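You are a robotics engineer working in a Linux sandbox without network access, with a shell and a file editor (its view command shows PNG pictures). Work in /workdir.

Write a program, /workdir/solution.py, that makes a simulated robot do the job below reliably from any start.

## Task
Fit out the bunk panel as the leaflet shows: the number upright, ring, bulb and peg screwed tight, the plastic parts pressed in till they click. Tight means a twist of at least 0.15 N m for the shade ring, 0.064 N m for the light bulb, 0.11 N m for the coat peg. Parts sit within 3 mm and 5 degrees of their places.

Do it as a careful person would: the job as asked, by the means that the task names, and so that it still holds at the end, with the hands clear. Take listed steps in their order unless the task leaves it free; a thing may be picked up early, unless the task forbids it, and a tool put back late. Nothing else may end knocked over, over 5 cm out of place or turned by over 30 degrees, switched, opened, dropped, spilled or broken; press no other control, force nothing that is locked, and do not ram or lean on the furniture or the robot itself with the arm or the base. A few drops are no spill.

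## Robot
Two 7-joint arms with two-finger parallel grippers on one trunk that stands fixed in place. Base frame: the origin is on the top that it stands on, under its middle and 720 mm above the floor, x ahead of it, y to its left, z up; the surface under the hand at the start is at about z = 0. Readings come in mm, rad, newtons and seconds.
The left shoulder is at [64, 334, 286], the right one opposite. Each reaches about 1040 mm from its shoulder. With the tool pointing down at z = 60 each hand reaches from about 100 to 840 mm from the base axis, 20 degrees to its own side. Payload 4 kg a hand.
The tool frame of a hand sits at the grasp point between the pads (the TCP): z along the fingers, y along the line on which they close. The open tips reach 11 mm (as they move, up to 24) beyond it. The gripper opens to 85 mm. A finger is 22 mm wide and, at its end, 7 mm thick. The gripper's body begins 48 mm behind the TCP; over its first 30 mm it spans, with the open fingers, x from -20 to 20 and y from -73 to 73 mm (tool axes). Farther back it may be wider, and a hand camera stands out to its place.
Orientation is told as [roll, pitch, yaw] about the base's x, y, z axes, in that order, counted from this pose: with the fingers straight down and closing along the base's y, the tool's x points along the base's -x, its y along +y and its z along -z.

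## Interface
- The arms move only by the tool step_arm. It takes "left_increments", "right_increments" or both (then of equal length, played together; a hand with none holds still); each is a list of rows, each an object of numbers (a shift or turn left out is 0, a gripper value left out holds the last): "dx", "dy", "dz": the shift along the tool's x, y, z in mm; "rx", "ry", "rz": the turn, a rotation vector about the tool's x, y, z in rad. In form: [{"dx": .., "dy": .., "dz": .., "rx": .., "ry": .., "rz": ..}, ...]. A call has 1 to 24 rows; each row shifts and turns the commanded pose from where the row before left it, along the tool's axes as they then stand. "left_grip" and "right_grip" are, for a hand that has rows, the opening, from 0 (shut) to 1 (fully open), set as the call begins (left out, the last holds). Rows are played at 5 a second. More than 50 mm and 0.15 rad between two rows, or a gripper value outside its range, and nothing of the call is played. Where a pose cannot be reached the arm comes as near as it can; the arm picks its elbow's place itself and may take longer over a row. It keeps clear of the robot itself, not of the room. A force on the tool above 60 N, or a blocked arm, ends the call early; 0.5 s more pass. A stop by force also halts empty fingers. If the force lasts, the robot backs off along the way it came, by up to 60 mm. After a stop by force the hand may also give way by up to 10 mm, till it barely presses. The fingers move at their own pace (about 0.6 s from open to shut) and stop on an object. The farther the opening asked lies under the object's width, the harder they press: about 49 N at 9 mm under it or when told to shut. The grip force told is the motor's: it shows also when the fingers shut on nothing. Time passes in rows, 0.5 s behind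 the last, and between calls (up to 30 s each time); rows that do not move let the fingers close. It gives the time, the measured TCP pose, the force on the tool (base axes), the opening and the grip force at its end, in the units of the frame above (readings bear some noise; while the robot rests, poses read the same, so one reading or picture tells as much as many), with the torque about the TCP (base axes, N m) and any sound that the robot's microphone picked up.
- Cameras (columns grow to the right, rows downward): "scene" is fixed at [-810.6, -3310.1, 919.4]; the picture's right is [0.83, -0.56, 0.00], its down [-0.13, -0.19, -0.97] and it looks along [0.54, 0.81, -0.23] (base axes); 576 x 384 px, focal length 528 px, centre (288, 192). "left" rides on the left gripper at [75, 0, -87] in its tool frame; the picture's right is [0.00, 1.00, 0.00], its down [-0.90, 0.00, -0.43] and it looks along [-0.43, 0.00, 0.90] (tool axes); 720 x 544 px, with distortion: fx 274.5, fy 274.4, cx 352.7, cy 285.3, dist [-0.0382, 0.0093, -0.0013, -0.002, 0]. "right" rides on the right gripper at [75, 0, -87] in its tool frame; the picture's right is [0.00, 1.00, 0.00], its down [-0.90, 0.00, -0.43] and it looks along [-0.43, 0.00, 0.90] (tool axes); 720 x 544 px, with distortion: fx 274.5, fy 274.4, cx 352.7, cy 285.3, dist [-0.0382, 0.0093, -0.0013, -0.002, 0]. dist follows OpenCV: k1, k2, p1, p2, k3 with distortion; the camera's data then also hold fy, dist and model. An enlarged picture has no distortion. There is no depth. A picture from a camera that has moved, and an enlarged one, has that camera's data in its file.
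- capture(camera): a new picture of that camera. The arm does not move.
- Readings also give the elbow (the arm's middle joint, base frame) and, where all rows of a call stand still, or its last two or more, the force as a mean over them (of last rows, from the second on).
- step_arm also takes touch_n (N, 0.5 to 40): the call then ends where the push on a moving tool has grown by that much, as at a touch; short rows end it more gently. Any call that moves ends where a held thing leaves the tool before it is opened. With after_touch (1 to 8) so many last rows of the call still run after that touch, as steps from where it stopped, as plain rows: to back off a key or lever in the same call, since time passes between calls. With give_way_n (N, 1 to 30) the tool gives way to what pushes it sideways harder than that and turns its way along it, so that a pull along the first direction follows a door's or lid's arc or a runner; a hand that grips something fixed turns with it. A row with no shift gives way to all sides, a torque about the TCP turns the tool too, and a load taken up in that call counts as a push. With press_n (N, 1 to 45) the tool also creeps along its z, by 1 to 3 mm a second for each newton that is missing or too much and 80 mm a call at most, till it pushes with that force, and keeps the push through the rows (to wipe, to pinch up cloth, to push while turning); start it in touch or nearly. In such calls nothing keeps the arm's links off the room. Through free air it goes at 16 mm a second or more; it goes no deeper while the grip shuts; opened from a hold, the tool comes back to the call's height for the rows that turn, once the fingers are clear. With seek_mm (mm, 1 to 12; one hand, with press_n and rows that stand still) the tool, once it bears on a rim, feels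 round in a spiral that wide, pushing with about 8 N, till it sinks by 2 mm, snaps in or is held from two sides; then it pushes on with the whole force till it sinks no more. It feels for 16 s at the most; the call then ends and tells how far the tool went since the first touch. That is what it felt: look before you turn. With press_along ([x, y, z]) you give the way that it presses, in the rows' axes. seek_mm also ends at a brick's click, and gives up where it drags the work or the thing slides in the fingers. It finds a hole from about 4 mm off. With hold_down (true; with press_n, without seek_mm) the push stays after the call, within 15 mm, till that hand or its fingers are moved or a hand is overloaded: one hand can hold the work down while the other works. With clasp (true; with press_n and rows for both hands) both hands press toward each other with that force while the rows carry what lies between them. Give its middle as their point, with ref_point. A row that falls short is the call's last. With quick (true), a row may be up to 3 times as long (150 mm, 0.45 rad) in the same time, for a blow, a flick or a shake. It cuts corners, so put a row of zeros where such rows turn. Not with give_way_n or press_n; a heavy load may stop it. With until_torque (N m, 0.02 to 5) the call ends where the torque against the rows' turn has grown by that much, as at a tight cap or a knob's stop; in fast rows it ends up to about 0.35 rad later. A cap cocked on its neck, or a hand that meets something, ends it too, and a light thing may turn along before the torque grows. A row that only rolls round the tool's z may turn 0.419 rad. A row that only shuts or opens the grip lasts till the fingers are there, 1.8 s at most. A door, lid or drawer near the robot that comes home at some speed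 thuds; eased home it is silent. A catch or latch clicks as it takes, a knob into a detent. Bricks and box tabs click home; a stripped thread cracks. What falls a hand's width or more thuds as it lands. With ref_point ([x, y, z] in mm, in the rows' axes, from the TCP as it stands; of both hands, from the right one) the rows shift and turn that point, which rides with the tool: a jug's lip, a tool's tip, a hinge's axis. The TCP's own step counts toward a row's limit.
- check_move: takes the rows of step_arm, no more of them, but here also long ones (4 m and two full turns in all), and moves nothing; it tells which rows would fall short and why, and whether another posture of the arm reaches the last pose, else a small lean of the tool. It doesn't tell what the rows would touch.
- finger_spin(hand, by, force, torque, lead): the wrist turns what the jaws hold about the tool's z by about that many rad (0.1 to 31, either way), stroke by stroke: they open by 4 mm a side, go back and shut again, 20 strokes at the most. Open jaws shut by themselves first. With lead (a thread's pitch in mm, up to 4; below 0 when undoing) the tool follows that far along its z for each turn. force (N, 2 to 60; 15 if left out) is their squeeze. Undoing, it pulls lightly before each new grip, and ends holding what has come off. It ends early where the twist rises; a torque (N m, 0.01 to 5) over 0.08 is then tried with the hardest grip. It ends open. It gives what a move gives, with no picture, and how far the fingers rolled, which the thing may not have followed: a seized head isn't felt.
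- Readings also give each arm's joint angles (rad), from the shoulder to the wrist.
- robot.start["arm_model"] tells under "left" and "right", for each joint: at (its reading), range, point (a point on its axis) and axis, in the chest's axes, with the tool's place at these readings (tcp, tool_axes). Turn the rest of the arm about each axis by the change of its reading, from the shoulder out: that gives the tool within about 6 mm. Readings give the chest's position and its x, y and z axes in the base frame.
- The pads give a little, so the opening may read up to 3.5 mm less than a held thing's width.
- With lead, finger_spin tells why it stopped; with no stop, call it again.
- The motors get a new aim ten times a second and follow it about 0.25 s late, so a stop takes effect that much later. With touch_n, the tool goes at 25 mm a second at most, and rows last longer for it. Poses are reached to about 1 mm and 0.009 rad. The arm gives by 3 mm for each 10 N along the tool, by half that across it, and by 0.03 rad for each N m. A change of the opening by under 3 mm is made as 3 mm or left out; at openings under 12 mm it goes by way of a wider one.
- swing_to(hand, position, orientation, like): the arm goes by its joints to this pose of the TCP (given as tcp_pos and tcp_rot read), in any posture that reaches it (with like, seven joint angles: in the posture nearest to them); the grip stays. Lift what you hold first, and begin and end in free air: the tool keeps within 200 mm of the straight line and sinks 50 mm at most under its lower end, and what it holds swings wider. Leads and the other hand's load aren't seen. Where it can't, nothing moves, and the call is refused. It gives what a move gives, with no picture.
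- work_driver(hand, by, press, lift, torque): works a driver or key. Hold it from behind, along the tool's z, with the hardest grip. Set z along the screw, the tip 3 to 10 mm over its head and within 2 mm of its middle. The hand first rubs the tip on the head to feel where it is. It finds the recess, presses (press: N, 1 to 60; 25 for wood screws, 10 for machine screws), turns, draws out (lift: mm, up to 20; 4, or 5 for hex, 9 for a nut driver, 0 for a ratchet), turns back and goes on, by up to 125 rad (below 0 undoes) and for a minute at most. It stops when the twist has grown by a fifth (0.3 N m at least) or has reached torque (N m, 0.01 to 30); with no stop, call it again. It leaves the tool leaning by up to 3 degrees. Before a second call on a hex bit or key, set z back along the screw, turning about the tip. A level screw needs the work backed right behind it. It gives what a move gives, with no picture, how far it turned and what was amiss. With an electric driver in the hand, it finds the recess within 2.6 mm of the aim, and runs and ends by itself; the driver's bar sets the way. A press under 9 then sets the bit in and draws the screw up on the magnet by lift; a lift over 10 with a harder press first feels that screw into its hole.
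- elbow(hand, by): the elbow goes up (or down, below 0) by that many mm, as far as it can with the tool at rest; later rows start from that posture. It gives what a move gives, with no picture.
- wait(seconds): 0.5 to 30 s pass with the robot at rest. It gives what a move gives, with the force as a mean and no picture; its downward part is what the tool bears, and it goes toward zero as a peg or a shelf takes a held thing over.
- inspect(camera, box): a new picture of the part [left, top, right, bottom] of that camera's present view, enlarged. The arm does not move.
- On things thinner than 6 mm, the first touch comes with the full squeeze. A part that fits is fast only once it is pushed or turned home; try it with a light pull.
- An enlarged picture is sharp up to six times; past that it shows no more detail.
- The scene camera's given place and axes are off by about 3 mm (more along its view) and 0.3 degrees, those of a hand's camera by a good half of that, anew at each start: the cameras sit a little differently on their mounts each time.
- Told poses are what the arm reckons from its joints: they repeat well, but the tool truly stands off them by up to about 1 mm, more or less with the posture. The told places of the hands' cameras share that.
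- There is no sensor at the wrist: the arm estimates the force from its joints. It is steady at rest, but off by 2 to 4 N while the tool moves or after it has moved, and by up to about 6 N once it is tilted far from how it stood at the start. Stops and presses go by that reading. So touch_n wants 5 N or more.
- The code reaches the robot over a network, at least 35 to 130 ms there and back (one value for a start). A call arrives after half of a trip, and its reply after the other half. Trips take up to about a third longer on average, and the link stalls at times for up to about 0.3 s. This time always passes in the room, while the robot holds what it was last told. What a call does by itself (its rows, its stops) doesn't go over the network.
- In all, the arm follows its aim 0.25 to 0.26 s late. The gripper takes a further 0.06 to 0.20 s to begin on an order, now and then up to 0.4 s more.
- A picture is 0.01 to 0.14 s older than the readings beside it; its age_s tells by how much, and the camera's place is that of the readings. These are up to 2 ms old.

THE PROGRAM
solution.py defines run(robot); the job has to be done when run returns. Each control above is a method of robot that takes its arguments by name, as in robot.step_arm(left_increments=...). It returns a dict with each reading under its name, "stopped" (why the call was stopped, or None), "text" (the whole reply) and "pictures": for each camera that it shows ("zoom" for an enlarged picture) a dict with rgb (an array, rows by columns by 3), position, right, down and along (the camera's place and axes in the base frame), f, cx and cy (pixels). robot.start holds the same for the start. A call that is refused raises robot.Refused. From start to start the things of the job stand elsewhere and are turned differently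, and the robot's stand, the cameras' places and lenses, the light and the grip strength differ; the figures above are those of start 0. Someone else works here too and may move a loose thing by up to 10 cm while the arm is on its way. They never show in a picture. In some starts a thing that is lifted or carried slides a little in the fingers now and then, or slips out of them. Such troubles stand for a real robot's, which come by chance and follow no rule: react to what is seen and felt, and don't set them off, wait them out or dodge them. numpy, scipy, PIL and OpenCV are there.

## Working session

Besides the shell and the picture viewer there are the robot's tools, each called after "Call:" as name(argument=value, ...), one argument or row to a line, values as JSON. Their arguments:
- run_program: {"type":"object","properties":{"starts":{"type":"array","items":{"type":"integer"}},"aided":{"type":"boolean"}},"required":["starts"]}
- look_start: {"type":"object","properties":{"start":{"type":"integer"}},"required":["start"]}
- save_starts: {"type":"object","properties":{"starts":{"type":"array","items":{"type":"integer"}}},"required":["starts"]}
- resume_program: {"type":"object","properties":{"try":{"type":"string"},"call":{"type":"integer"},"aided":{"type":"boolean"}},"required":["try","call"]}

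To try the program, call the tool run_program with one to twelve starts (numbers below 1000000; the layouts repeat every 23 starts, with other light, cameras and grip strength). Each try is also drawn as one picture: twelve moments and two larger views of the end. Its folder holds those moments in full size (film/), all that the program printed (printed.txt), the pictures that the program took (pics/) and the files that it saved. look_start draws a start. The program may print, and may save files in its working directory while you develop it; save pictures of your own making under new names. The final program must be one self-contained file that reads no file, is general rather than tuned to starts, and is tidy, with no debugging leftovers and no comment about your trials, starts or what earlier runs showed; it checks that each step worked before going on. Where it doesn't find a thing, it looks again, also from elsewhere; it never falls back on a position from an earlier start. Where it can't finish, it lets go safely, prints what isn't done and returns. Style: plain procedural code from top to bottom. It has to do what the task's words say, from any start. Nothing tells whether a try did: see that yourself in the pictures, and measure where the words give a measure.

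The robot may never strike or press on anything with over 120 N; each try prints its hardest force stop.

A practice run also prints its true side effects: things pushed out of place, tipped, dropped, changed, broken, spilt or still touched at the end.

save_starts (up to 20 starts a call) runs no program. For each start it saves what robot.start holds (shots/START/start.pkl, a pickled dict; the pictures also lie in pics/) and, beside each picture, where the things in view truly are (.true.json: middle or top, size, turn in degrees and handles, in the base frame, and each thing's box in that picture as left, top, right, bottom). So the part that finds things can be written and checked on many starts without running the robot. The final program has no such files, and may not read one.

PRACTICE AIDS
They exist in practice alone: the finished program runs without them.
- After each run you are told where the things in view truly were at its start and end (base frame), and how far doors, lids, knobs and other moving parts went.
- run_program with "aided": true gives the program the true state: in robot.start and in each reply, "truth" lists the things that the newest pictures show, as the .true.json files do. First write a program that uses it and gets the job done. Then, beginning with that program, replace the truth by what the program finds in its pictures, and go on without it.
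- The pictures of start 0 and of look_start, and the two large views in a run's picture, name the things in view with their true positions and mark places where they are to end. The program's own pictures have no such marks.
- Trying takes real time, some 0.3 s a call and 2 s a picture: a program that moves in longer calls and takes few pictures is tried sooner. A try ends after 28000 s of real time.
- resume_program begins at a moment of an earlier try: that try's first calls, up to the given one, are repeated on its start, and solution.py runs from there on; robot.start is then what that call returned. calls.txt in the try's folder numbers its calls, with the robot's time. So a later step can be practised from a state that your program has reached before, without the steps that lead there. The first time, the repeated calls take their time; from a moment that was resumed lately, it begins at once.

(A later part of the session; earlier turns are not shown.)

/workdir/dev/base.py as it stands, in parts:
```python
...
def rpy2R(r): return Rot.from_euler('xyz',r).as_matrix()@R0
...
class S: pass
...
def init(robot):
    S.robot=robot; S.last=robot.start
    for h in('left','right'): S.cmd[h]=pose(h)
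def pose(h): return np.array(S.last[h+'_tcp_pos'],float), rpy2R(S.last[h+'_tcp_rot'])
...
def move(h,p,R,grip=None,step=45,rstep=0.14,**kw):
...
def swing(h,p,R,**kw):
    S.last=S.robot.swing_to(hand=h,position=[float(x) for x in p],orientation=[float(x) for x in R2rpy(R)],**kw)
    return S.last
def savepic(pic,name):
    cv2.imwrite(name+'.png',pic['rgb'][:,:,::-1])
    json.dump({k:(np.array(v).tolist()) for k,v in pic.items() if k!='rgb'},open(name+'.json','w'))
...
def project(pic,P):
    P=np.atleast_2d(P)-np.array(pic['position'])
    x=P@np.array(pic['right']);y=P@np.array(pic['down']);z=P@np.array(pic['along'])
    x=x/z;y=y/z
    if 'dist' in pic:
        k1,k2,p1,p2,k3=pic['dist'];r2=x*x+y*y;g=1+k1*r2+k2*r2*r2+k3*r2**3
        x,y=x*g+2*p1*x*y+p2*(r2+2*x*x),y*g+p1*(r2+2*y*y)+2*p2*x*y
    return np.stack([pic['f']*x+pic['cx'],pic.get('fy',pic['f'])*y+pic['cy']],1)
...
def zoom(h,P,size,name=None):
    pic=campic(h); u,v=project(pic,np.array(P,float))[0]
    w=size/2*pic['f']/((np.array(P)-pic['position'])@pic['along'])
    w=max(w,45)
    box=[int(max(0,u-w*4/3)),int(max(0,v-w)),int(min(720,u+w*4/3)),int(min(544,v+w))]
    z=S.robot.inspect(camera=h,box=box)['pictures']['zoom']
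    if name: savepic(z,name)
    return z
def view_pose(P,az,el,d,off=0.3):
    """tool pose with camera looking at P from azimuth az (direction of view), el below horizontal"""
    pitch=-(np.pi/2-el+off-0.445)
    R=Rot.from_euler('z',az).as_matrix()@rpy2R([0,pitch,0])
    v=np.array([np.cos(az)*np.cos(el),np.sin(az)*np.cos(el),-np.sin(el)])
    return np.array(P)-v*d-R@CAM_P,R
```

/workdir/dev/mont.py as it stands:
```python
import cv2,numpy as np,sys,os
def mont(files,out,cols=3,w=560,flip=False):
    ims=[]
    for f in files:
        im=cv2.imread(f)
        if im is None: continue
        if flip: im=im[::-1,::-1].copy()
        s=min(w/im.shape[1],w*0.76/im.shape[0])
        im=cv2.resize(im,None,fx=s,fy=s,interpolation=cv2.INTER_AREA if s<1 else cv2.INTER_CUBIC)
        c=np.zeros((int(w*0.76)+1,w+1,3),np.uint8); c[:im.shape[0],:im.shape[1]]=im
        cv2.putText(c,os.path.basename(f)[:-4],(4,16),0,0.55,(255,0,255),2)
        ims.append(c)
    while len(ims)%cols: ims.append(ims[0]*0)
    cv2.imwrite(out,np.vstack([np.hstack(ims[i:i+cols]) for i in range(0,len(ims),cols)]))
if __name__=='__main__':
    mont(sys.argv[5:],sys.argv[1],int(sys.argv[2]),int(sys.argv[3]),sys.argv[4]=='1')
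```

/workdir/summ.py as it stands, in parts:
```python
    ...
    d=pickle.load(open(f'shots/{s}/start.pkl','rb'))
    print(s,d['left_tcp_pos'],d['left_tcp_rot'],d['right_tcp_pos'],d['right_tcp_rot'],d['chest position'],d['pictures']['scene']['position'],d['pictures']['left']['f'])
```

View /workdir/v/a.png

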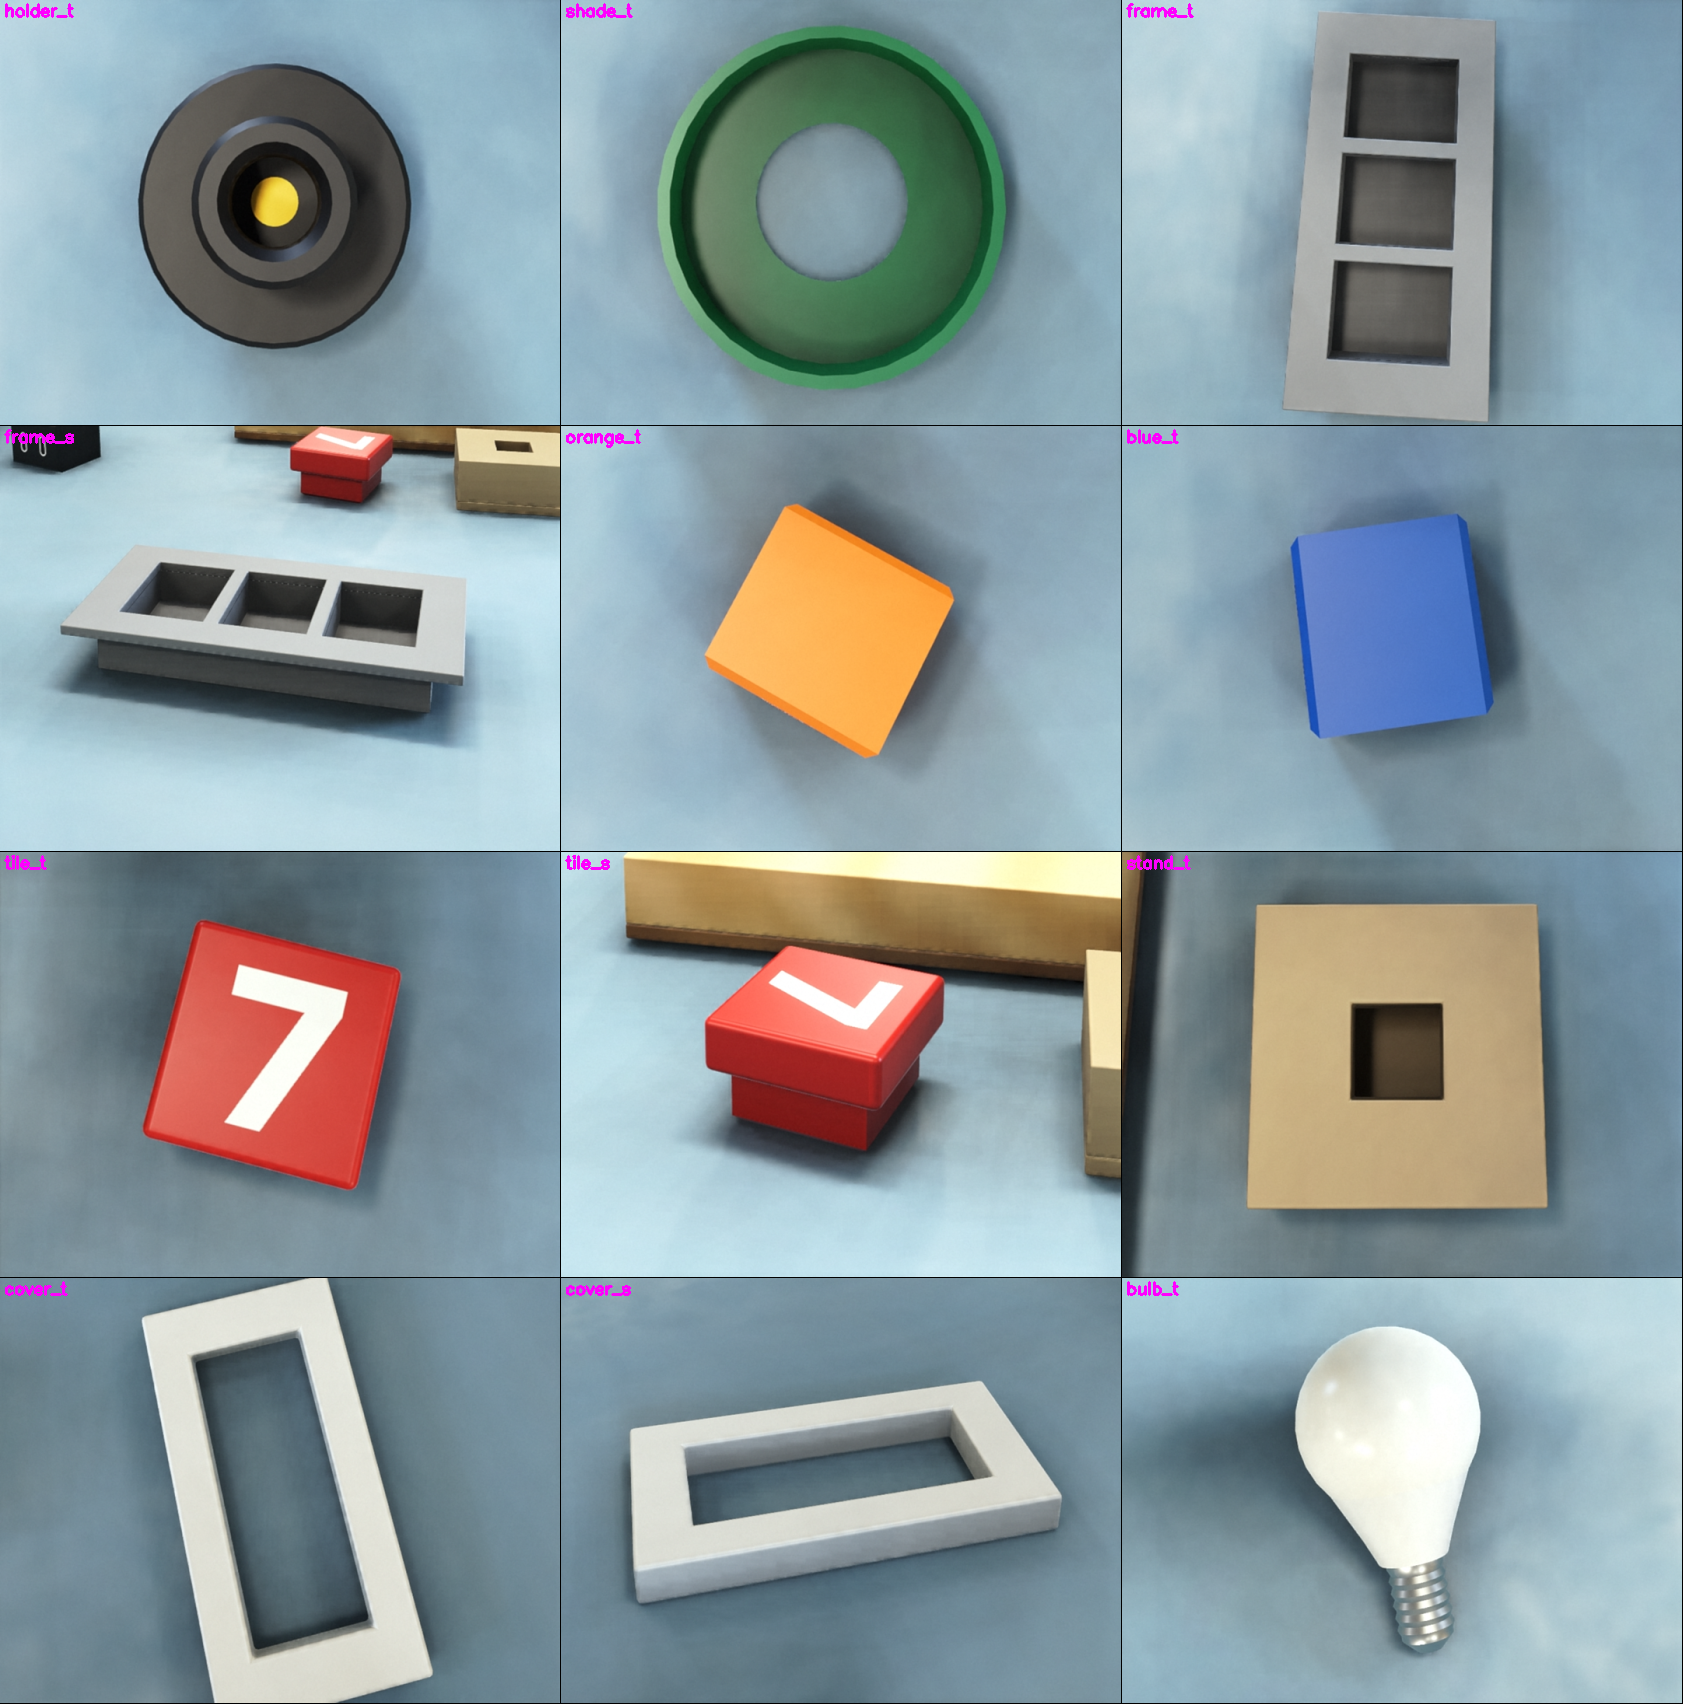

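View /workdir/v/b.png

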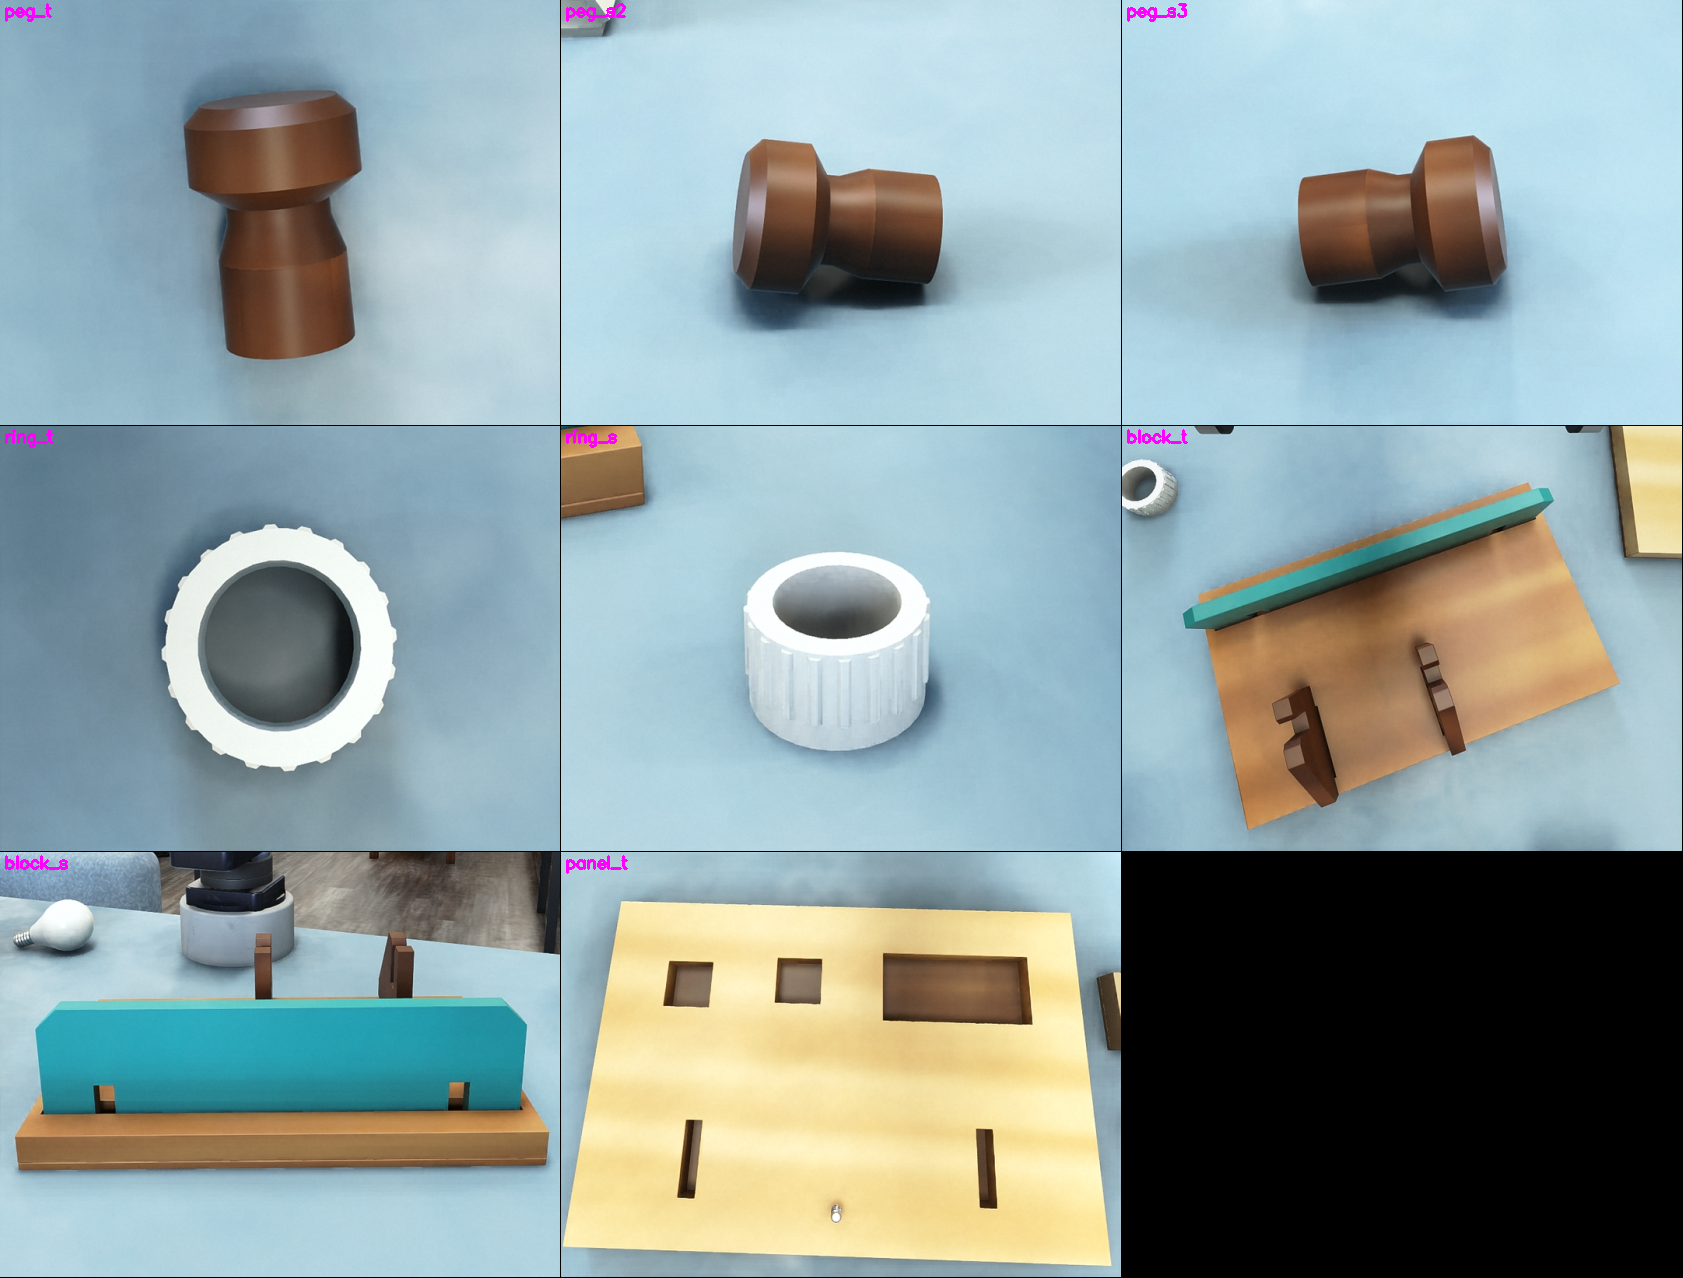

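```bash
cd /workdir; cat > dev/rect.py <<'E'
import cv2,numpy as np,json,sys
sys.path.insert(0,'/workdir/dev')
from base import project
def load(f):
    p=json.load(open(f+'.json')); p={k:(np.array(v) if isinstance(v,list) else v) for k,v in p.items()}
    p['rgb']=cv2.imread(f+'.png')[:,:,::-1].copy(); return p
def rect(pic,O,U,V,ur,vr,s,grid=10):
    O,U,V=map(np.array,(O,U,V))
    u=np.arange(ur[0],ur[1],1/s);v=np.arange(vr[1],vr[0],-1/s)
    uu,vv=np.meshgrid(u,v)
    P=O+uu.reshape(-1,1)*U+vv.reshape(-1,1)*V
    m=project(pic,P).reshape(*uu.shape,2).astype(np.float32)
    im=cv2.remap(pic['rgb'][:,:,::-1].copy(),m[...,0]-.5,m[...,1]-.5,cv2.INTER_CUBIC)
    if grid:
        o=im.copy()
        for g in np.arange(np.ceil(ur[0]/grid)*grid,ur[1],grid):
            x=int(round((g-ur[0])*s)); cv2.line(o,(x,0),(x,im.shape[0]),(255,0,255),1); cv2.putText(im,'%d'%g,(x-8,10),0,0.35,(0,0,255),1);cv2.putText(o,'%d'%g,(x-8,10),0,0.35,(0,0,255),1)
        for g in np.arange(np.ceil(vr[0]/grid)*grid,vr[1],grid):
            y=int(round((vr[1]-g)*s)); cv2.line(o,(0,y),(im.shape[1],y),(255,0,255),1); cv2.putText(im,'%d'%g,(0,y+3),0,0.35,(0,0,255),1);cv2.putText(o,'%d'%g,(0,y+3),0,0.35,(0,0,255),1)
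        im=cv2.addWeighted(im,.65,o,.35,0)
    return im
def ax(d):
    a=np.radians(d); return np.array([np.cos(a),np.sin(a),0]),np.array([-np.sin(a),np.cos(a),0])
def back(pic,uv,z):
    uv=np.atleast_2d(np.array(uv,float))
    d=((uv[:,0]-pic['cx'])/pic['f'])[:,None]*pic['right']+((uv[:,1]-pic['cy'])/pic['f'])[:,None]*pic['down']+pic['along']
    return pic['position']+d*((z-pic['position'][2])/d[:,2])[:,None]
E
cat > /tmp/a.py <<'E'
import sys; sys.path.insert(0,'/workdir/dev')
from rect import *
d='/workdir/runs/004_start0/'
p=load(d+'panel_t')
g=p['rgb'].astype(float)
m=((g[...,0]>190)&(g[...,0]-g[...,2]>30)&(g[...,1]>160)).astype(np.uint8)
cs,h=cv2.findContours(m,cv2.RETR_CCOMP,cv2.CHAIN_APPROX_NONE)
cs=sorted(cs,key=cv2.contourArea,reverse=True)[:8]
r0=cv2.minAreaRect(back(p,cs[0][:,0]+.5,36)[:,:2].astype(np.float32)); print(r0)
a=r0[2]-180 if r0[1][0]>r0[1][1] else r0[2]-90
U,V=ax(a); print(a)
for c in cs:
    P=back(p,c[:,0]+.5,36)-[*r0[0],0]
    q=np.stack([P@U,P@V],1); lo=np.percentile(q,5,axis=0);hi=np.percentile(q,95,axis=0)
    print(((lo+hi)/2).round(1),(hi-lo).round(1))
ims=[]
def R(n,O,yaw,h,s):
    ims.append(rect(load(d+n),O,*ax(yaw),(-h,h),(-h*0.7,h*0.7),280/h,5 if h<40 else 10))
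R('frame_t',[295,-553,17],-3,62,0)
R('cover_t',[130,-550,12],103,62,0)
R('holder_t',[499,-502,48],0,30,0)
R('shade_t',[547,-604,13],0,39,0)
R('ring_t',[298,297,22],0,30,0)
R('stand_t',[375,-407,22],0,35,0)
R('tile_t',[301,-415,23],-104,30,0)
R('peg_t',[447,141,14],-174,30,0)
R('bulb_t',[55,-154,18],-71,55,0)
ims=[cv2.resize(i,(560,392)) for i in ims]
cv2.imwrite('/workdir/v/a.png',np.vstack([np.hstack(ims[i:i+3]) for i in (0,3,6)]))
E
python3 /tmp/a.py
```

```text
((340.6617126464844, -207.43215942382812), (289.72393798828125, 193.01754760742188), 88.55023956298828)
-91.44976043701172
[-0. -0.] [289.4 192.7]
[69.7 46.4] [90.2 42.2]
[-27.   48.4] [28.7 28.7]
[-94.7  44.5] [28.6 28.7]
[ 82.2 -52.1] [10.3 39.8]
[-82.1 -52.1] [10.3 39.9]
[ -0.  -76.7] [6.2 8.5]
[169.1  46.7] [ 3.8 23.6]
```

View /workdir/v/a.png

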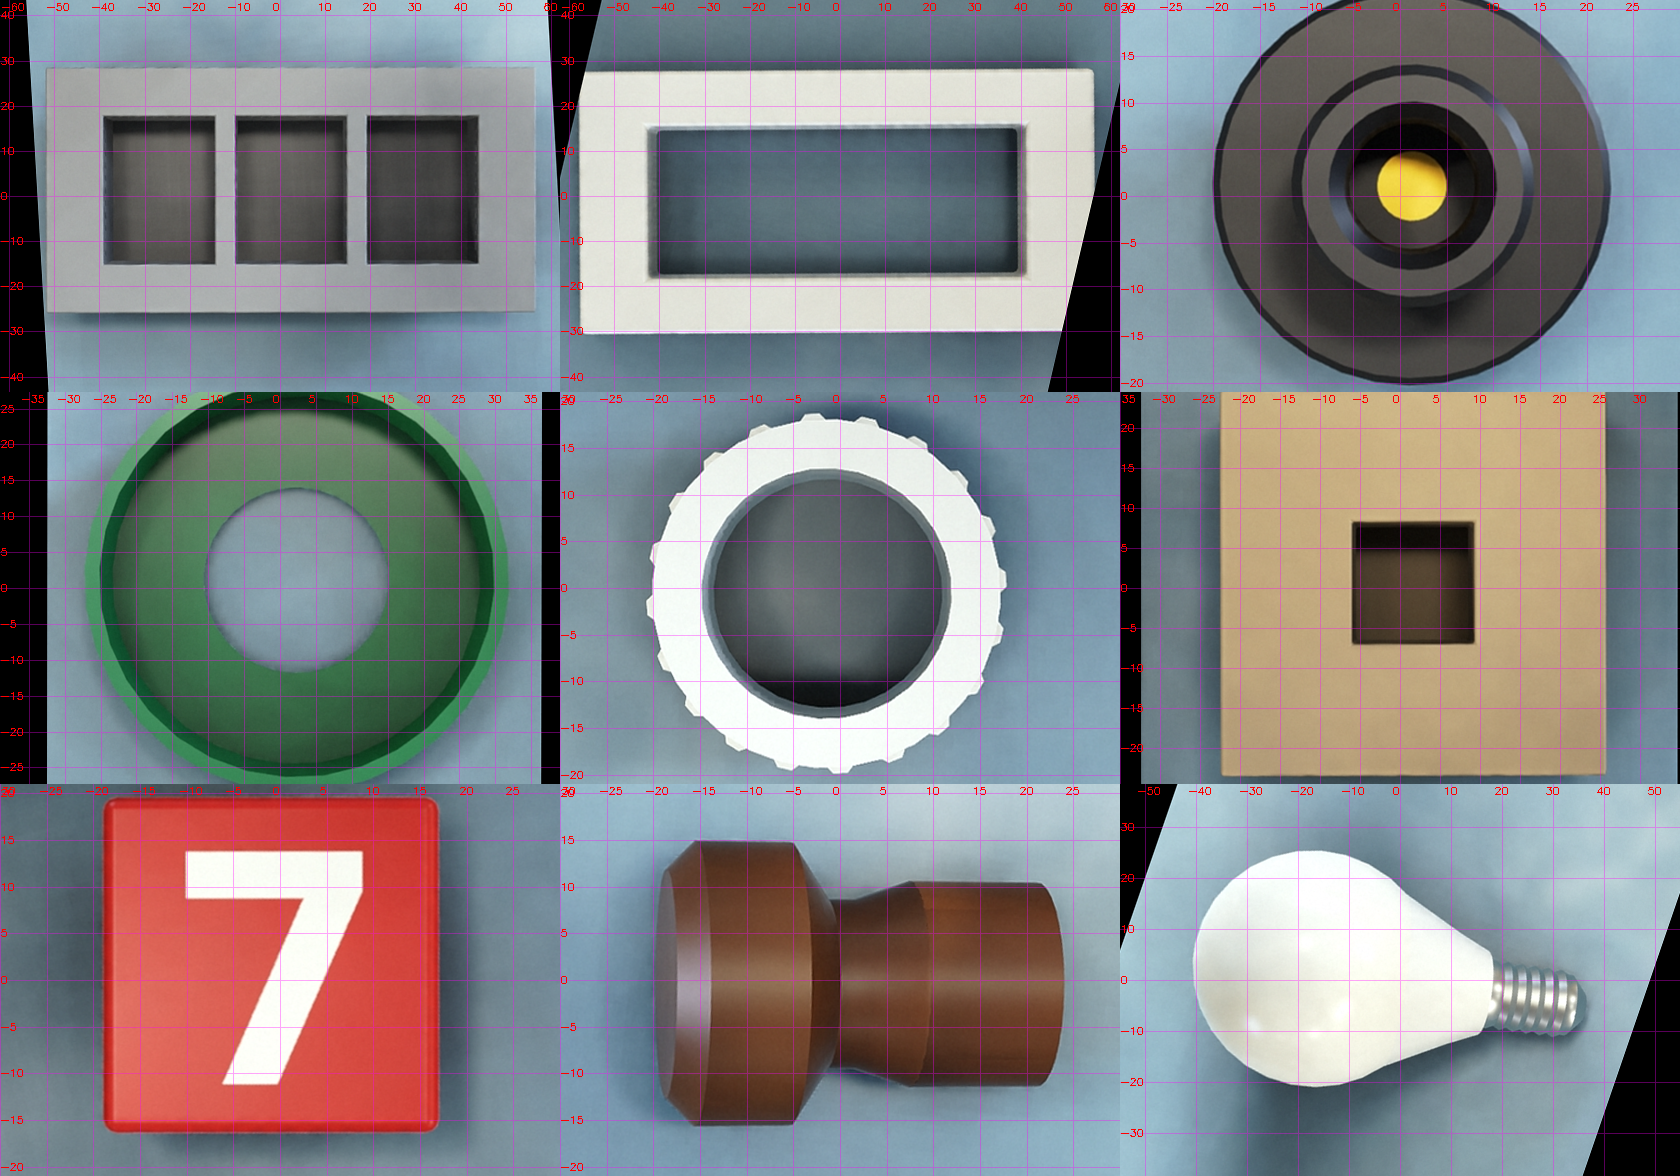

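```bash
cd /workdir; cat > /tmp/a.py <<'E'
import sys,pickle; sys.path.insert(0,'/workdir/dev')
from rect import *
ims=[]
for s in range(23):
    d=pickle.load(open(f'/workdir/shots/{s}/start.pkl','rb'))
    print(s,[ (d['pictures'][c]['cx'],d['pictures'][c]['cy'],d['pictures'][c]['dist'][0]) for c in('left','right')]) if s<4 else 0
    h='left' if abs(d['left_tcp_pos'][1]-0)<abs(d['right_tcp_pos'][1]) else 'right'
    im=d['pictures'][h]['rgb'][:,:,::-1][::-1,::-1][100:544].copy()
    im=cv2.resize(im,None,fx=.6,fy=.6,interpolation=cv2.INTER_AREA); cv2.putText(im,str(s),(5,20),0,.7,(255,0,255),2); ims.append(im)
ims.append(ims[0]*0)
cv2.imwrite('/workdir/v/a.png',np.vstack([np.hstack(ims[i:i+4]) for i in range(0,24,4)]))
E
python3 /tmp/a.py
```

```text
0 [(352.7, 285.3, np.float64(-0.0382)), (352.7, 285.3, np.float64(-0.0382))]
1 [(352.7, 285.3, np.float64(-0.0382)), (352.7, 285.3, np.float64(-0.0382))]
2 [(352.7, 285.3, np.float64(-0.0382)), (352.7, 285.3, np.float64(-0.0382))]
3 [(352.7, 285.3, np.float64(-0.0382)), (352.7, 285.3, np.float64(-0.0382))]
```

View /workdir/v/a.png

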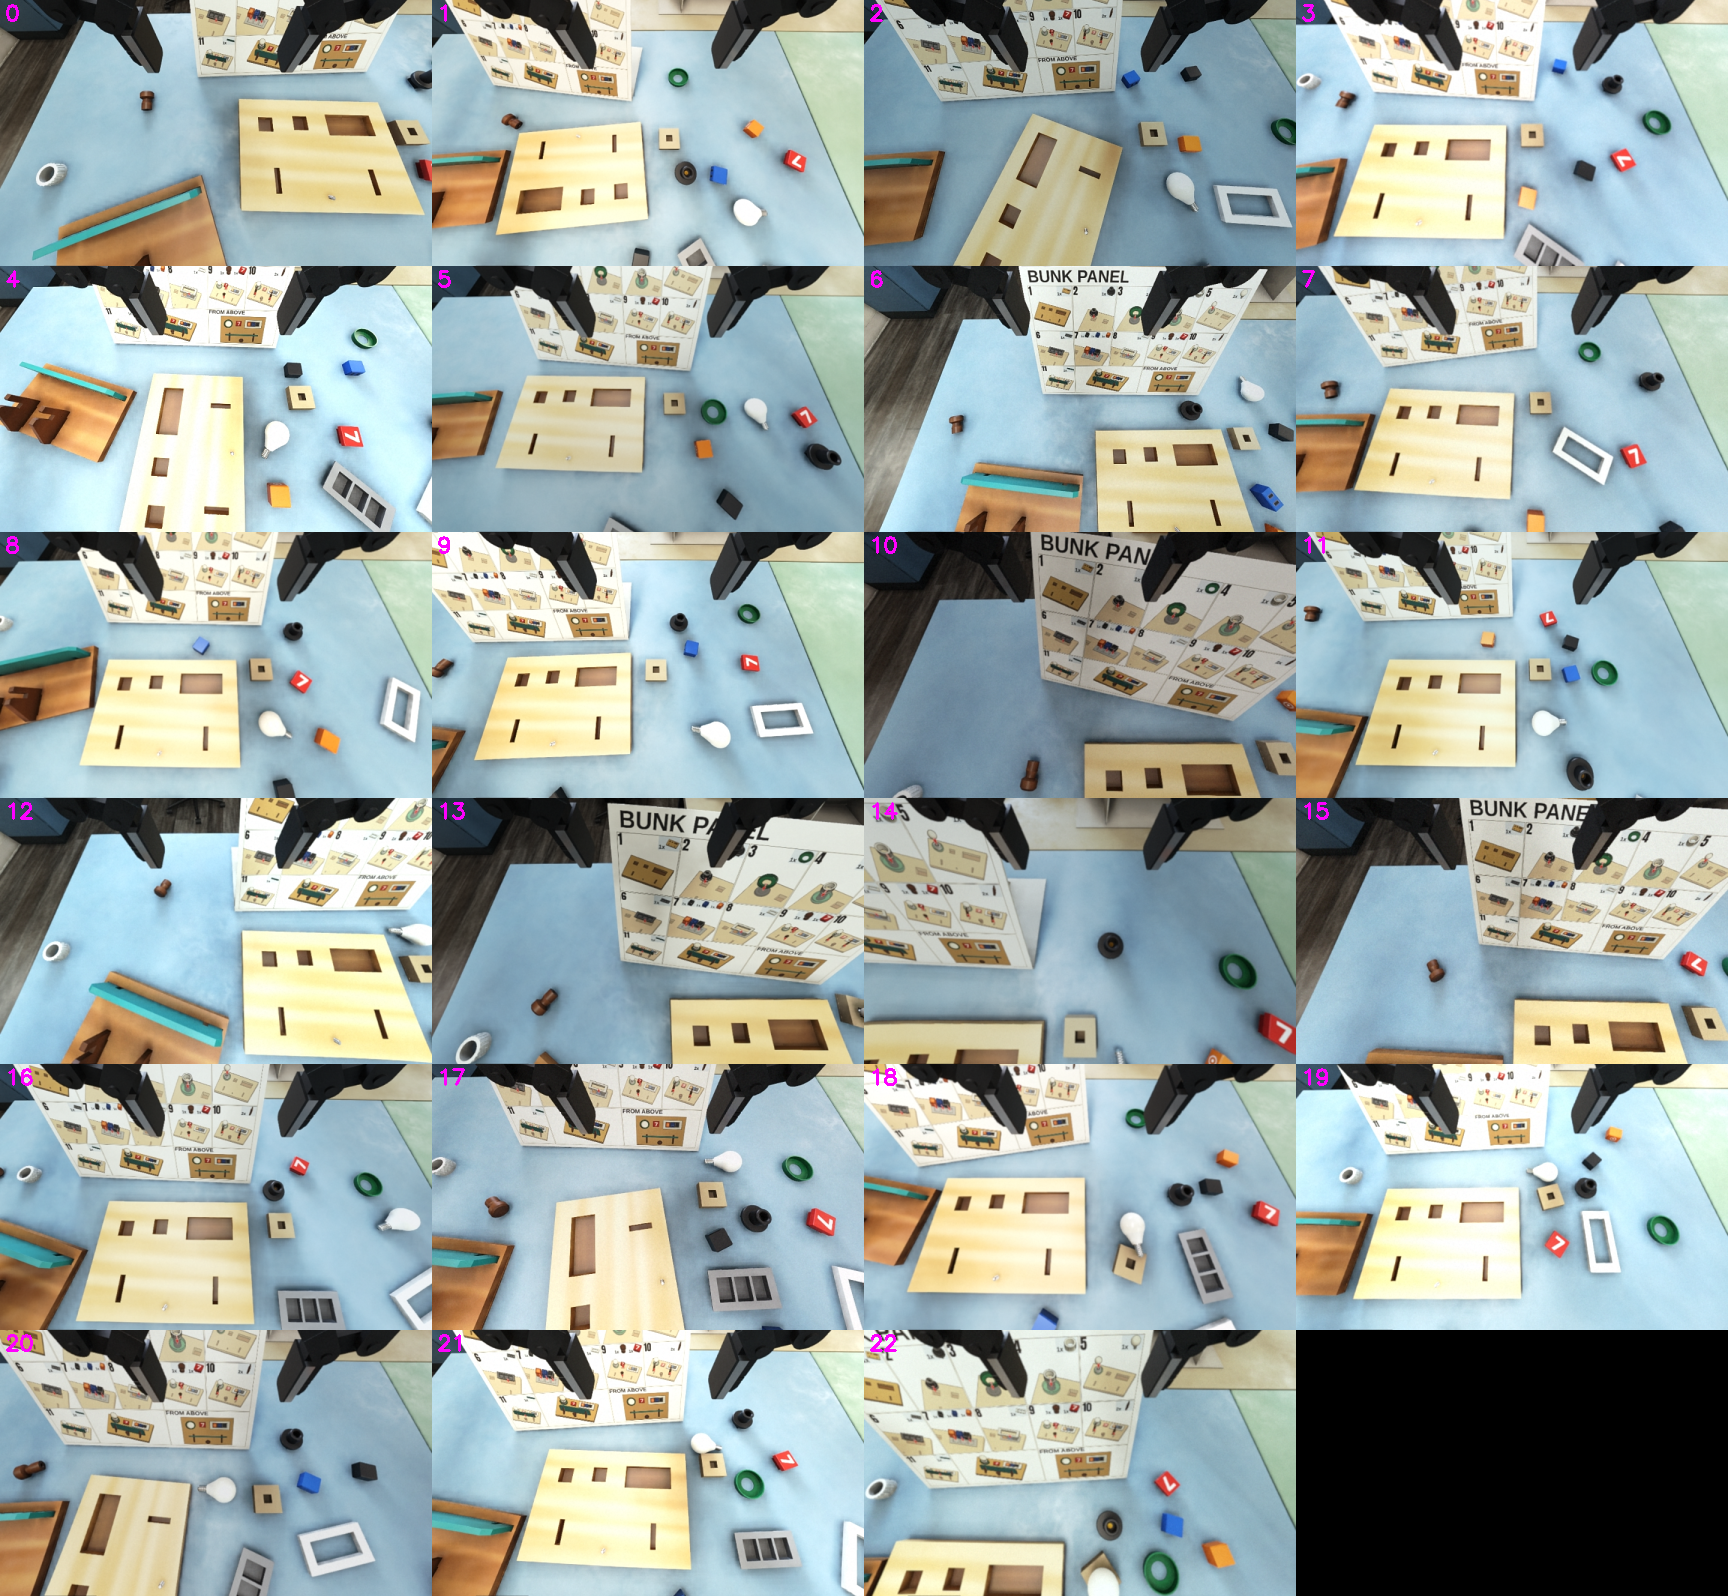

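```bash
cd /workdir
cat > dev/e3.py <<'E'
def Rz(d): return rpy2R([0,0,np.radians(d)])
def grip(h,g,n=1):
    S.last=S.robot.step_arm(**{h+'_increments':[{}]*n,h+'_grip':g}); return S.last
def show(h,name,P,yaw,zg,w,sz,views,Q):
    o='left' if h=='right' else 'right'
    P=np.array(P,float)
    move(h,[*pose(h)[0][:2],200],pose(h)[1])
    move(h,[*P,200],Rz(yaw),grip=min(1,(w+20)/85))
    move(h,[*P,zg+40],Rz(yaw))
    r=move(h,[*P,zg],Rz(yaw),step=10)
    grip(h,0); grip(h,0,2)
    print(name,'gap',S.last[h+'_finger_gap'],S.last[h+'_grip_force'],S.last[h+'_tcp_pos'],S.last[h+'_joint angles'])
    move(h,[*P,zg+30],Rz(yaw),step=8); print('  F',S.last[h+'_wrist_force'])
    move(h,[*P,200],Rz(yaw))
    for i,(y,roll) in enumerate(views):
        R=Rot.from_euler('x',np.radians(roll)).as_matrix()@Rz(y)
        move(h,Q,R)
        p,R=pose(h)
        z=zoom(o,p+R[:,2]*sz[1],sz[0],f'{name}_{i}')
        json.dump([p.tolist(),R.tolist()],open(f'{name}_{i}_tcp.json','w'))
        if i==0:
            savepic(S.robot.capture(camera=h)['pictures'][h],name+'_own')
    move(h,[*P,200],Rz(yaw)); move(h,[*P,zg+30],Rz(yaw)); move(h,[*P,zg+0.5],Rz(yaw),step=8)
    grip(h,min(1,(w+15)/85)); move(h,[*P,200],Rz(yaw))
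def run(robot):
    init(robot)
    Q=np.array([380,-190,220.])
    p,R=view_pose(Q-[0,0,15],-np.pi/2,0.05,200,off=0.1); swing('left',p,R); print(S.last['left_joint angles'])
    r=robot.check_move(right_increments=[{'dx':100,'rz':1.0},{'rz':-3.0},{'dx':-900}]); print({k:v for k,v in r.items() if k!='pictures'})
    show('right','holder',[499,-502],9,40,25,(70,15),[(9,0),(9,50)],Q)
    show('right','shade',[547,-604],0,20,57,(70,15),[(90,0),(90,50)],Q)
    show('right','frame',[295,-553],-3,22,54,(100,15),[(0,0),(90,0),(90,50)],Q)
    show('right','tile',[301,-415],-14,26,36,(60,15),[(90,0),(90,50)],Q)
    show('right','cover',[130,-550],-77,19,58,(100,15),[(-90,0),(-90,60)],Q)
    move('left',[300,300,300],Rz(0))
    Q=np.array([330,100,220.])
    p,R=view_pose(Q-[0,0,25],np.pi/2,0.05,220,off=0.1); swing('right',p,R); print(S.last['right_joint angles'])
    show('left','bracket',[157,83],19,68,9,(100,30),[(0,0)],Q)
    show('left','ledge',[239,122],-71,68,9,(200,30),[(0,0)],Q)
    show('left','peg',[448,141],6,20,30,(60,8),[(0,0),(-90,0)],Q)
    show('left','ring',[298,297],0,22,36,(60,12),[(90,0),(90,-50)],Q)
E
cat dev/base.py dev/e3.py > solution.py
```

```text
(no output)
```

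Call:
run_program(
  starts=[0],
)

```text
start 0: the program ran to its end; ended at 243 s after 164 calls; force stops 0; side effects: none; picture: runs/005_start0/film.png
truly, at the start (base frame, mm): bunk panel middle [343.0, -208.0, 18.0], turned -92.0 degrees; lamp shade middle [547.0, -604.0, 7.0], turned 98.0 degrees; shelf bracket middle [131.0, 159.0, 40.0], turned -71.0 degrees; shelf bracket middle [157.0, 83.0, 40.0], turned -71.0 degrees; phone ledge middle [239.0, 122.0, 38.0], turned -71.0 degrees; lamp holder middle [499.0, -502.0, 24.0], turned -171.0 degrees; shade ring middle [298.0, 297.0, 11.0], turned -37.0 degrees; light bulb middle [55.0, -154.0, 18.0], turned -164.0 degrees; module frame middle [295.0, -553.0, 9.0], turned -3.0 degrees; touch switch module middle [329.0, -698.0, 12.0], turned -82.0 degrees; wide port module middle [406.0, -665.0, 12.0], turned -70.0 degrees; slim port module middle [159.0, -398.0, 12.0], turned -115.0 degrees; cover plate middle [130.0, -550.0, 6.0], turned 103.0 degrees; bed number tile middle [301.0, -415.0, 12.0], turned -104.0 degrees; coat peg middle [447.0, 141.0, 14.0], turned -174.0 degrees; bulb stand middle [375.0, -407.0, 11.0], turned -90.0 degrees
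truly, at the end (base frame, mm): bunk panel middle [343.0, -208.0, 18.0], turned -92.0 degrees; lamp shade middle [547.0, -604.0, 7.0], turned 98.0 degrees; shelf bracket middle [131.0, 159.0, 40.0], turned -71.0 degrees; shelf bracket middle [157.0, 83.0, 40.0], turned -71.0 degrees; phone ledge middle [239.0, 122.0, 38.0], turned -71.0 degrees; lamp holder middle [499.0, -504.0, 24.0], turned -170.0 degrees; shade ring middle [299.0, 298.0, 11.0], turned -37.0 degrees; light bulb middle [55.0, -154.0, 18.0], turned -164.0 degrees; module frame middle [296.0, -555.0, 9.0], turned -3.0 degrees; touch switch module middle [329.0, -698.0, 12.0], turned -82.0 degrees; wide port module middle [406.0, -665.0, 12.0], turned -70.0 degrees; slim port module middle [159.0, -398.0, 12.0], turned -115.0 degrees; cover plate middle [130.0, -550.0, 6.0], turned 103.0 degrees; bed number tile middle [301.0, -415.0, 12.0], turned -104.0 degrees; coat peg middle [446.0, 141.0, 14.0], turned -174.0 degrees; slotted block middle [192.0, 106.0, 9.0], turned -71.0 degrees
[-0.003, 0.611, -0.581, 2.135, -1.717, 0.721, -0.433]
{'stopped': None, 'text': "right hand would fall short: row 3 (row 3: the arm would meet the robot's body; short by 665.0 mm and 0.0 rad; another posture of the arm reaches the last pose)", 'right hand would fall short': "row 3 (row 3: the arm would meet the robot's body; short by 665.0 mm and 0.0 rad; another posture of the arm reaches the last pose)"}
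holder gap 26.0 44.3 [501.3, -502.6, 45.7] [-0.089, 0.752, 0.447, 1.765, -0.464, 0.728, -2.201]
  F [0.8, -0.7, -1.8]
shade gap 58.0 48.9 [547.1, -603.9, 20.3] [-0.072, 1.047, 0.855, 1.45, -0.862, 1.044, -2.023]
  F [1.8, 2.7, -1.5]
frame gap 53.6 48.9 [293.9, -552.9, 21.5] [-0.192, 0.723, 0.803, 2.29, -1.073, 0.567, -1.346]
  F [0.2, 0.5, -2.0]
tile gap 35.5 49.0 [301.2, -415.5, 25.8] [0.496, 0.956, 1.325, 2.508, -1.351, 0.951, -1.522]
  F [0.7, 1.4, -1.6]
cover gap 0.0 37.3 [130.0, -551.6, 51.5] [-1.201, 0.421, 0.08, 2.529, -0.145, 0.195, -3.07]
  F [1.1, 0.9, -0.4]
[0.096, 0.463, -0.031, 2.409, -1.576, 1.147, -0.293]
bracket gap 0.0 39.1 [191.4, 134.9, 199.8] [-1.466, -1.361, -0.681, 2.255, -0.764, 2.051, -2.508]
  F [-0.9, -1.1, 1.1]
ledge gap 8.8 48.8 [239.4, 121.7, 68.7] [-1.454, -1.412, -1.232, 2.358, -1.216, 1.691, -1.187]
  F [1.3, -3.0, -0.1]
peg gap 29.6 49.0 [449.4, 141.7, 23.7] [-1.97, -1.292, -1.676, 1.878, -1.332, 1.389, -2.58]
  F [-0.1, -1.3, 1.7]
ring gap 36.7 48.7 [297.7, 298.3, 23.1] [-2.218, -1.026, -1.758, 2.505, -1.36, 1.033, -1.669]
  F [-0.6, -1.7, 1.3]
```

```bash
cd /workdir; cat > /tmp/a.py <<'E'
import sys; sys.path.insert(0,'/workdir/dev')
from rect import *
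d='/workdir/runs/005_start0/'
ims=[]
def R(n,h,zc,sg):
    p,Rm=map(np.array,json.load(open(d+n+'_tcp.json')))
    im=rect(load(d+n),p,[sg,0,0],[0,0,1],(-h,h),(zc-h*0.7,zc+h*0.7),280/h,5 if h<45 else 10)
    cv2.putText(im,n,(30,380),0,.6,(0,0,255),2); ims.append(im)
for n,h,zc,sg in [('holder_0',40,-20,-1),('holder_1',40,-15,-1),('shade_0',40,-15,-1),('frame_0',60,-15,-1),('frame_1',44,-15,-1),('frame_2',60,-15,-1),('tile_0',30,-15,-1),('tile_1',30,-10,-1),('shade_1',40,-10,-1),('ledge_0',125,-30,1),('peg_1',30,-10,1),('ring_1',30,-10,1)]:
    R(n,h,zc,sg)
ims=[cv2.resize(i,(560,392)) for i in ims]
cv2.imwrite('/workdir/v/a.png',np.vstack([np.hstack(ims[i:i+3]) for i in (0,3,6,9)]))
E
python3 /tmp/a.py; cd runs/005_start0;  python3 ../../dev/mont.py ../../v/b.png 3 560 0 holder_own.png shade_own.png frame_own.png tile_own.png ledge_own.png ring_own.png
```

```text
(no output)
```

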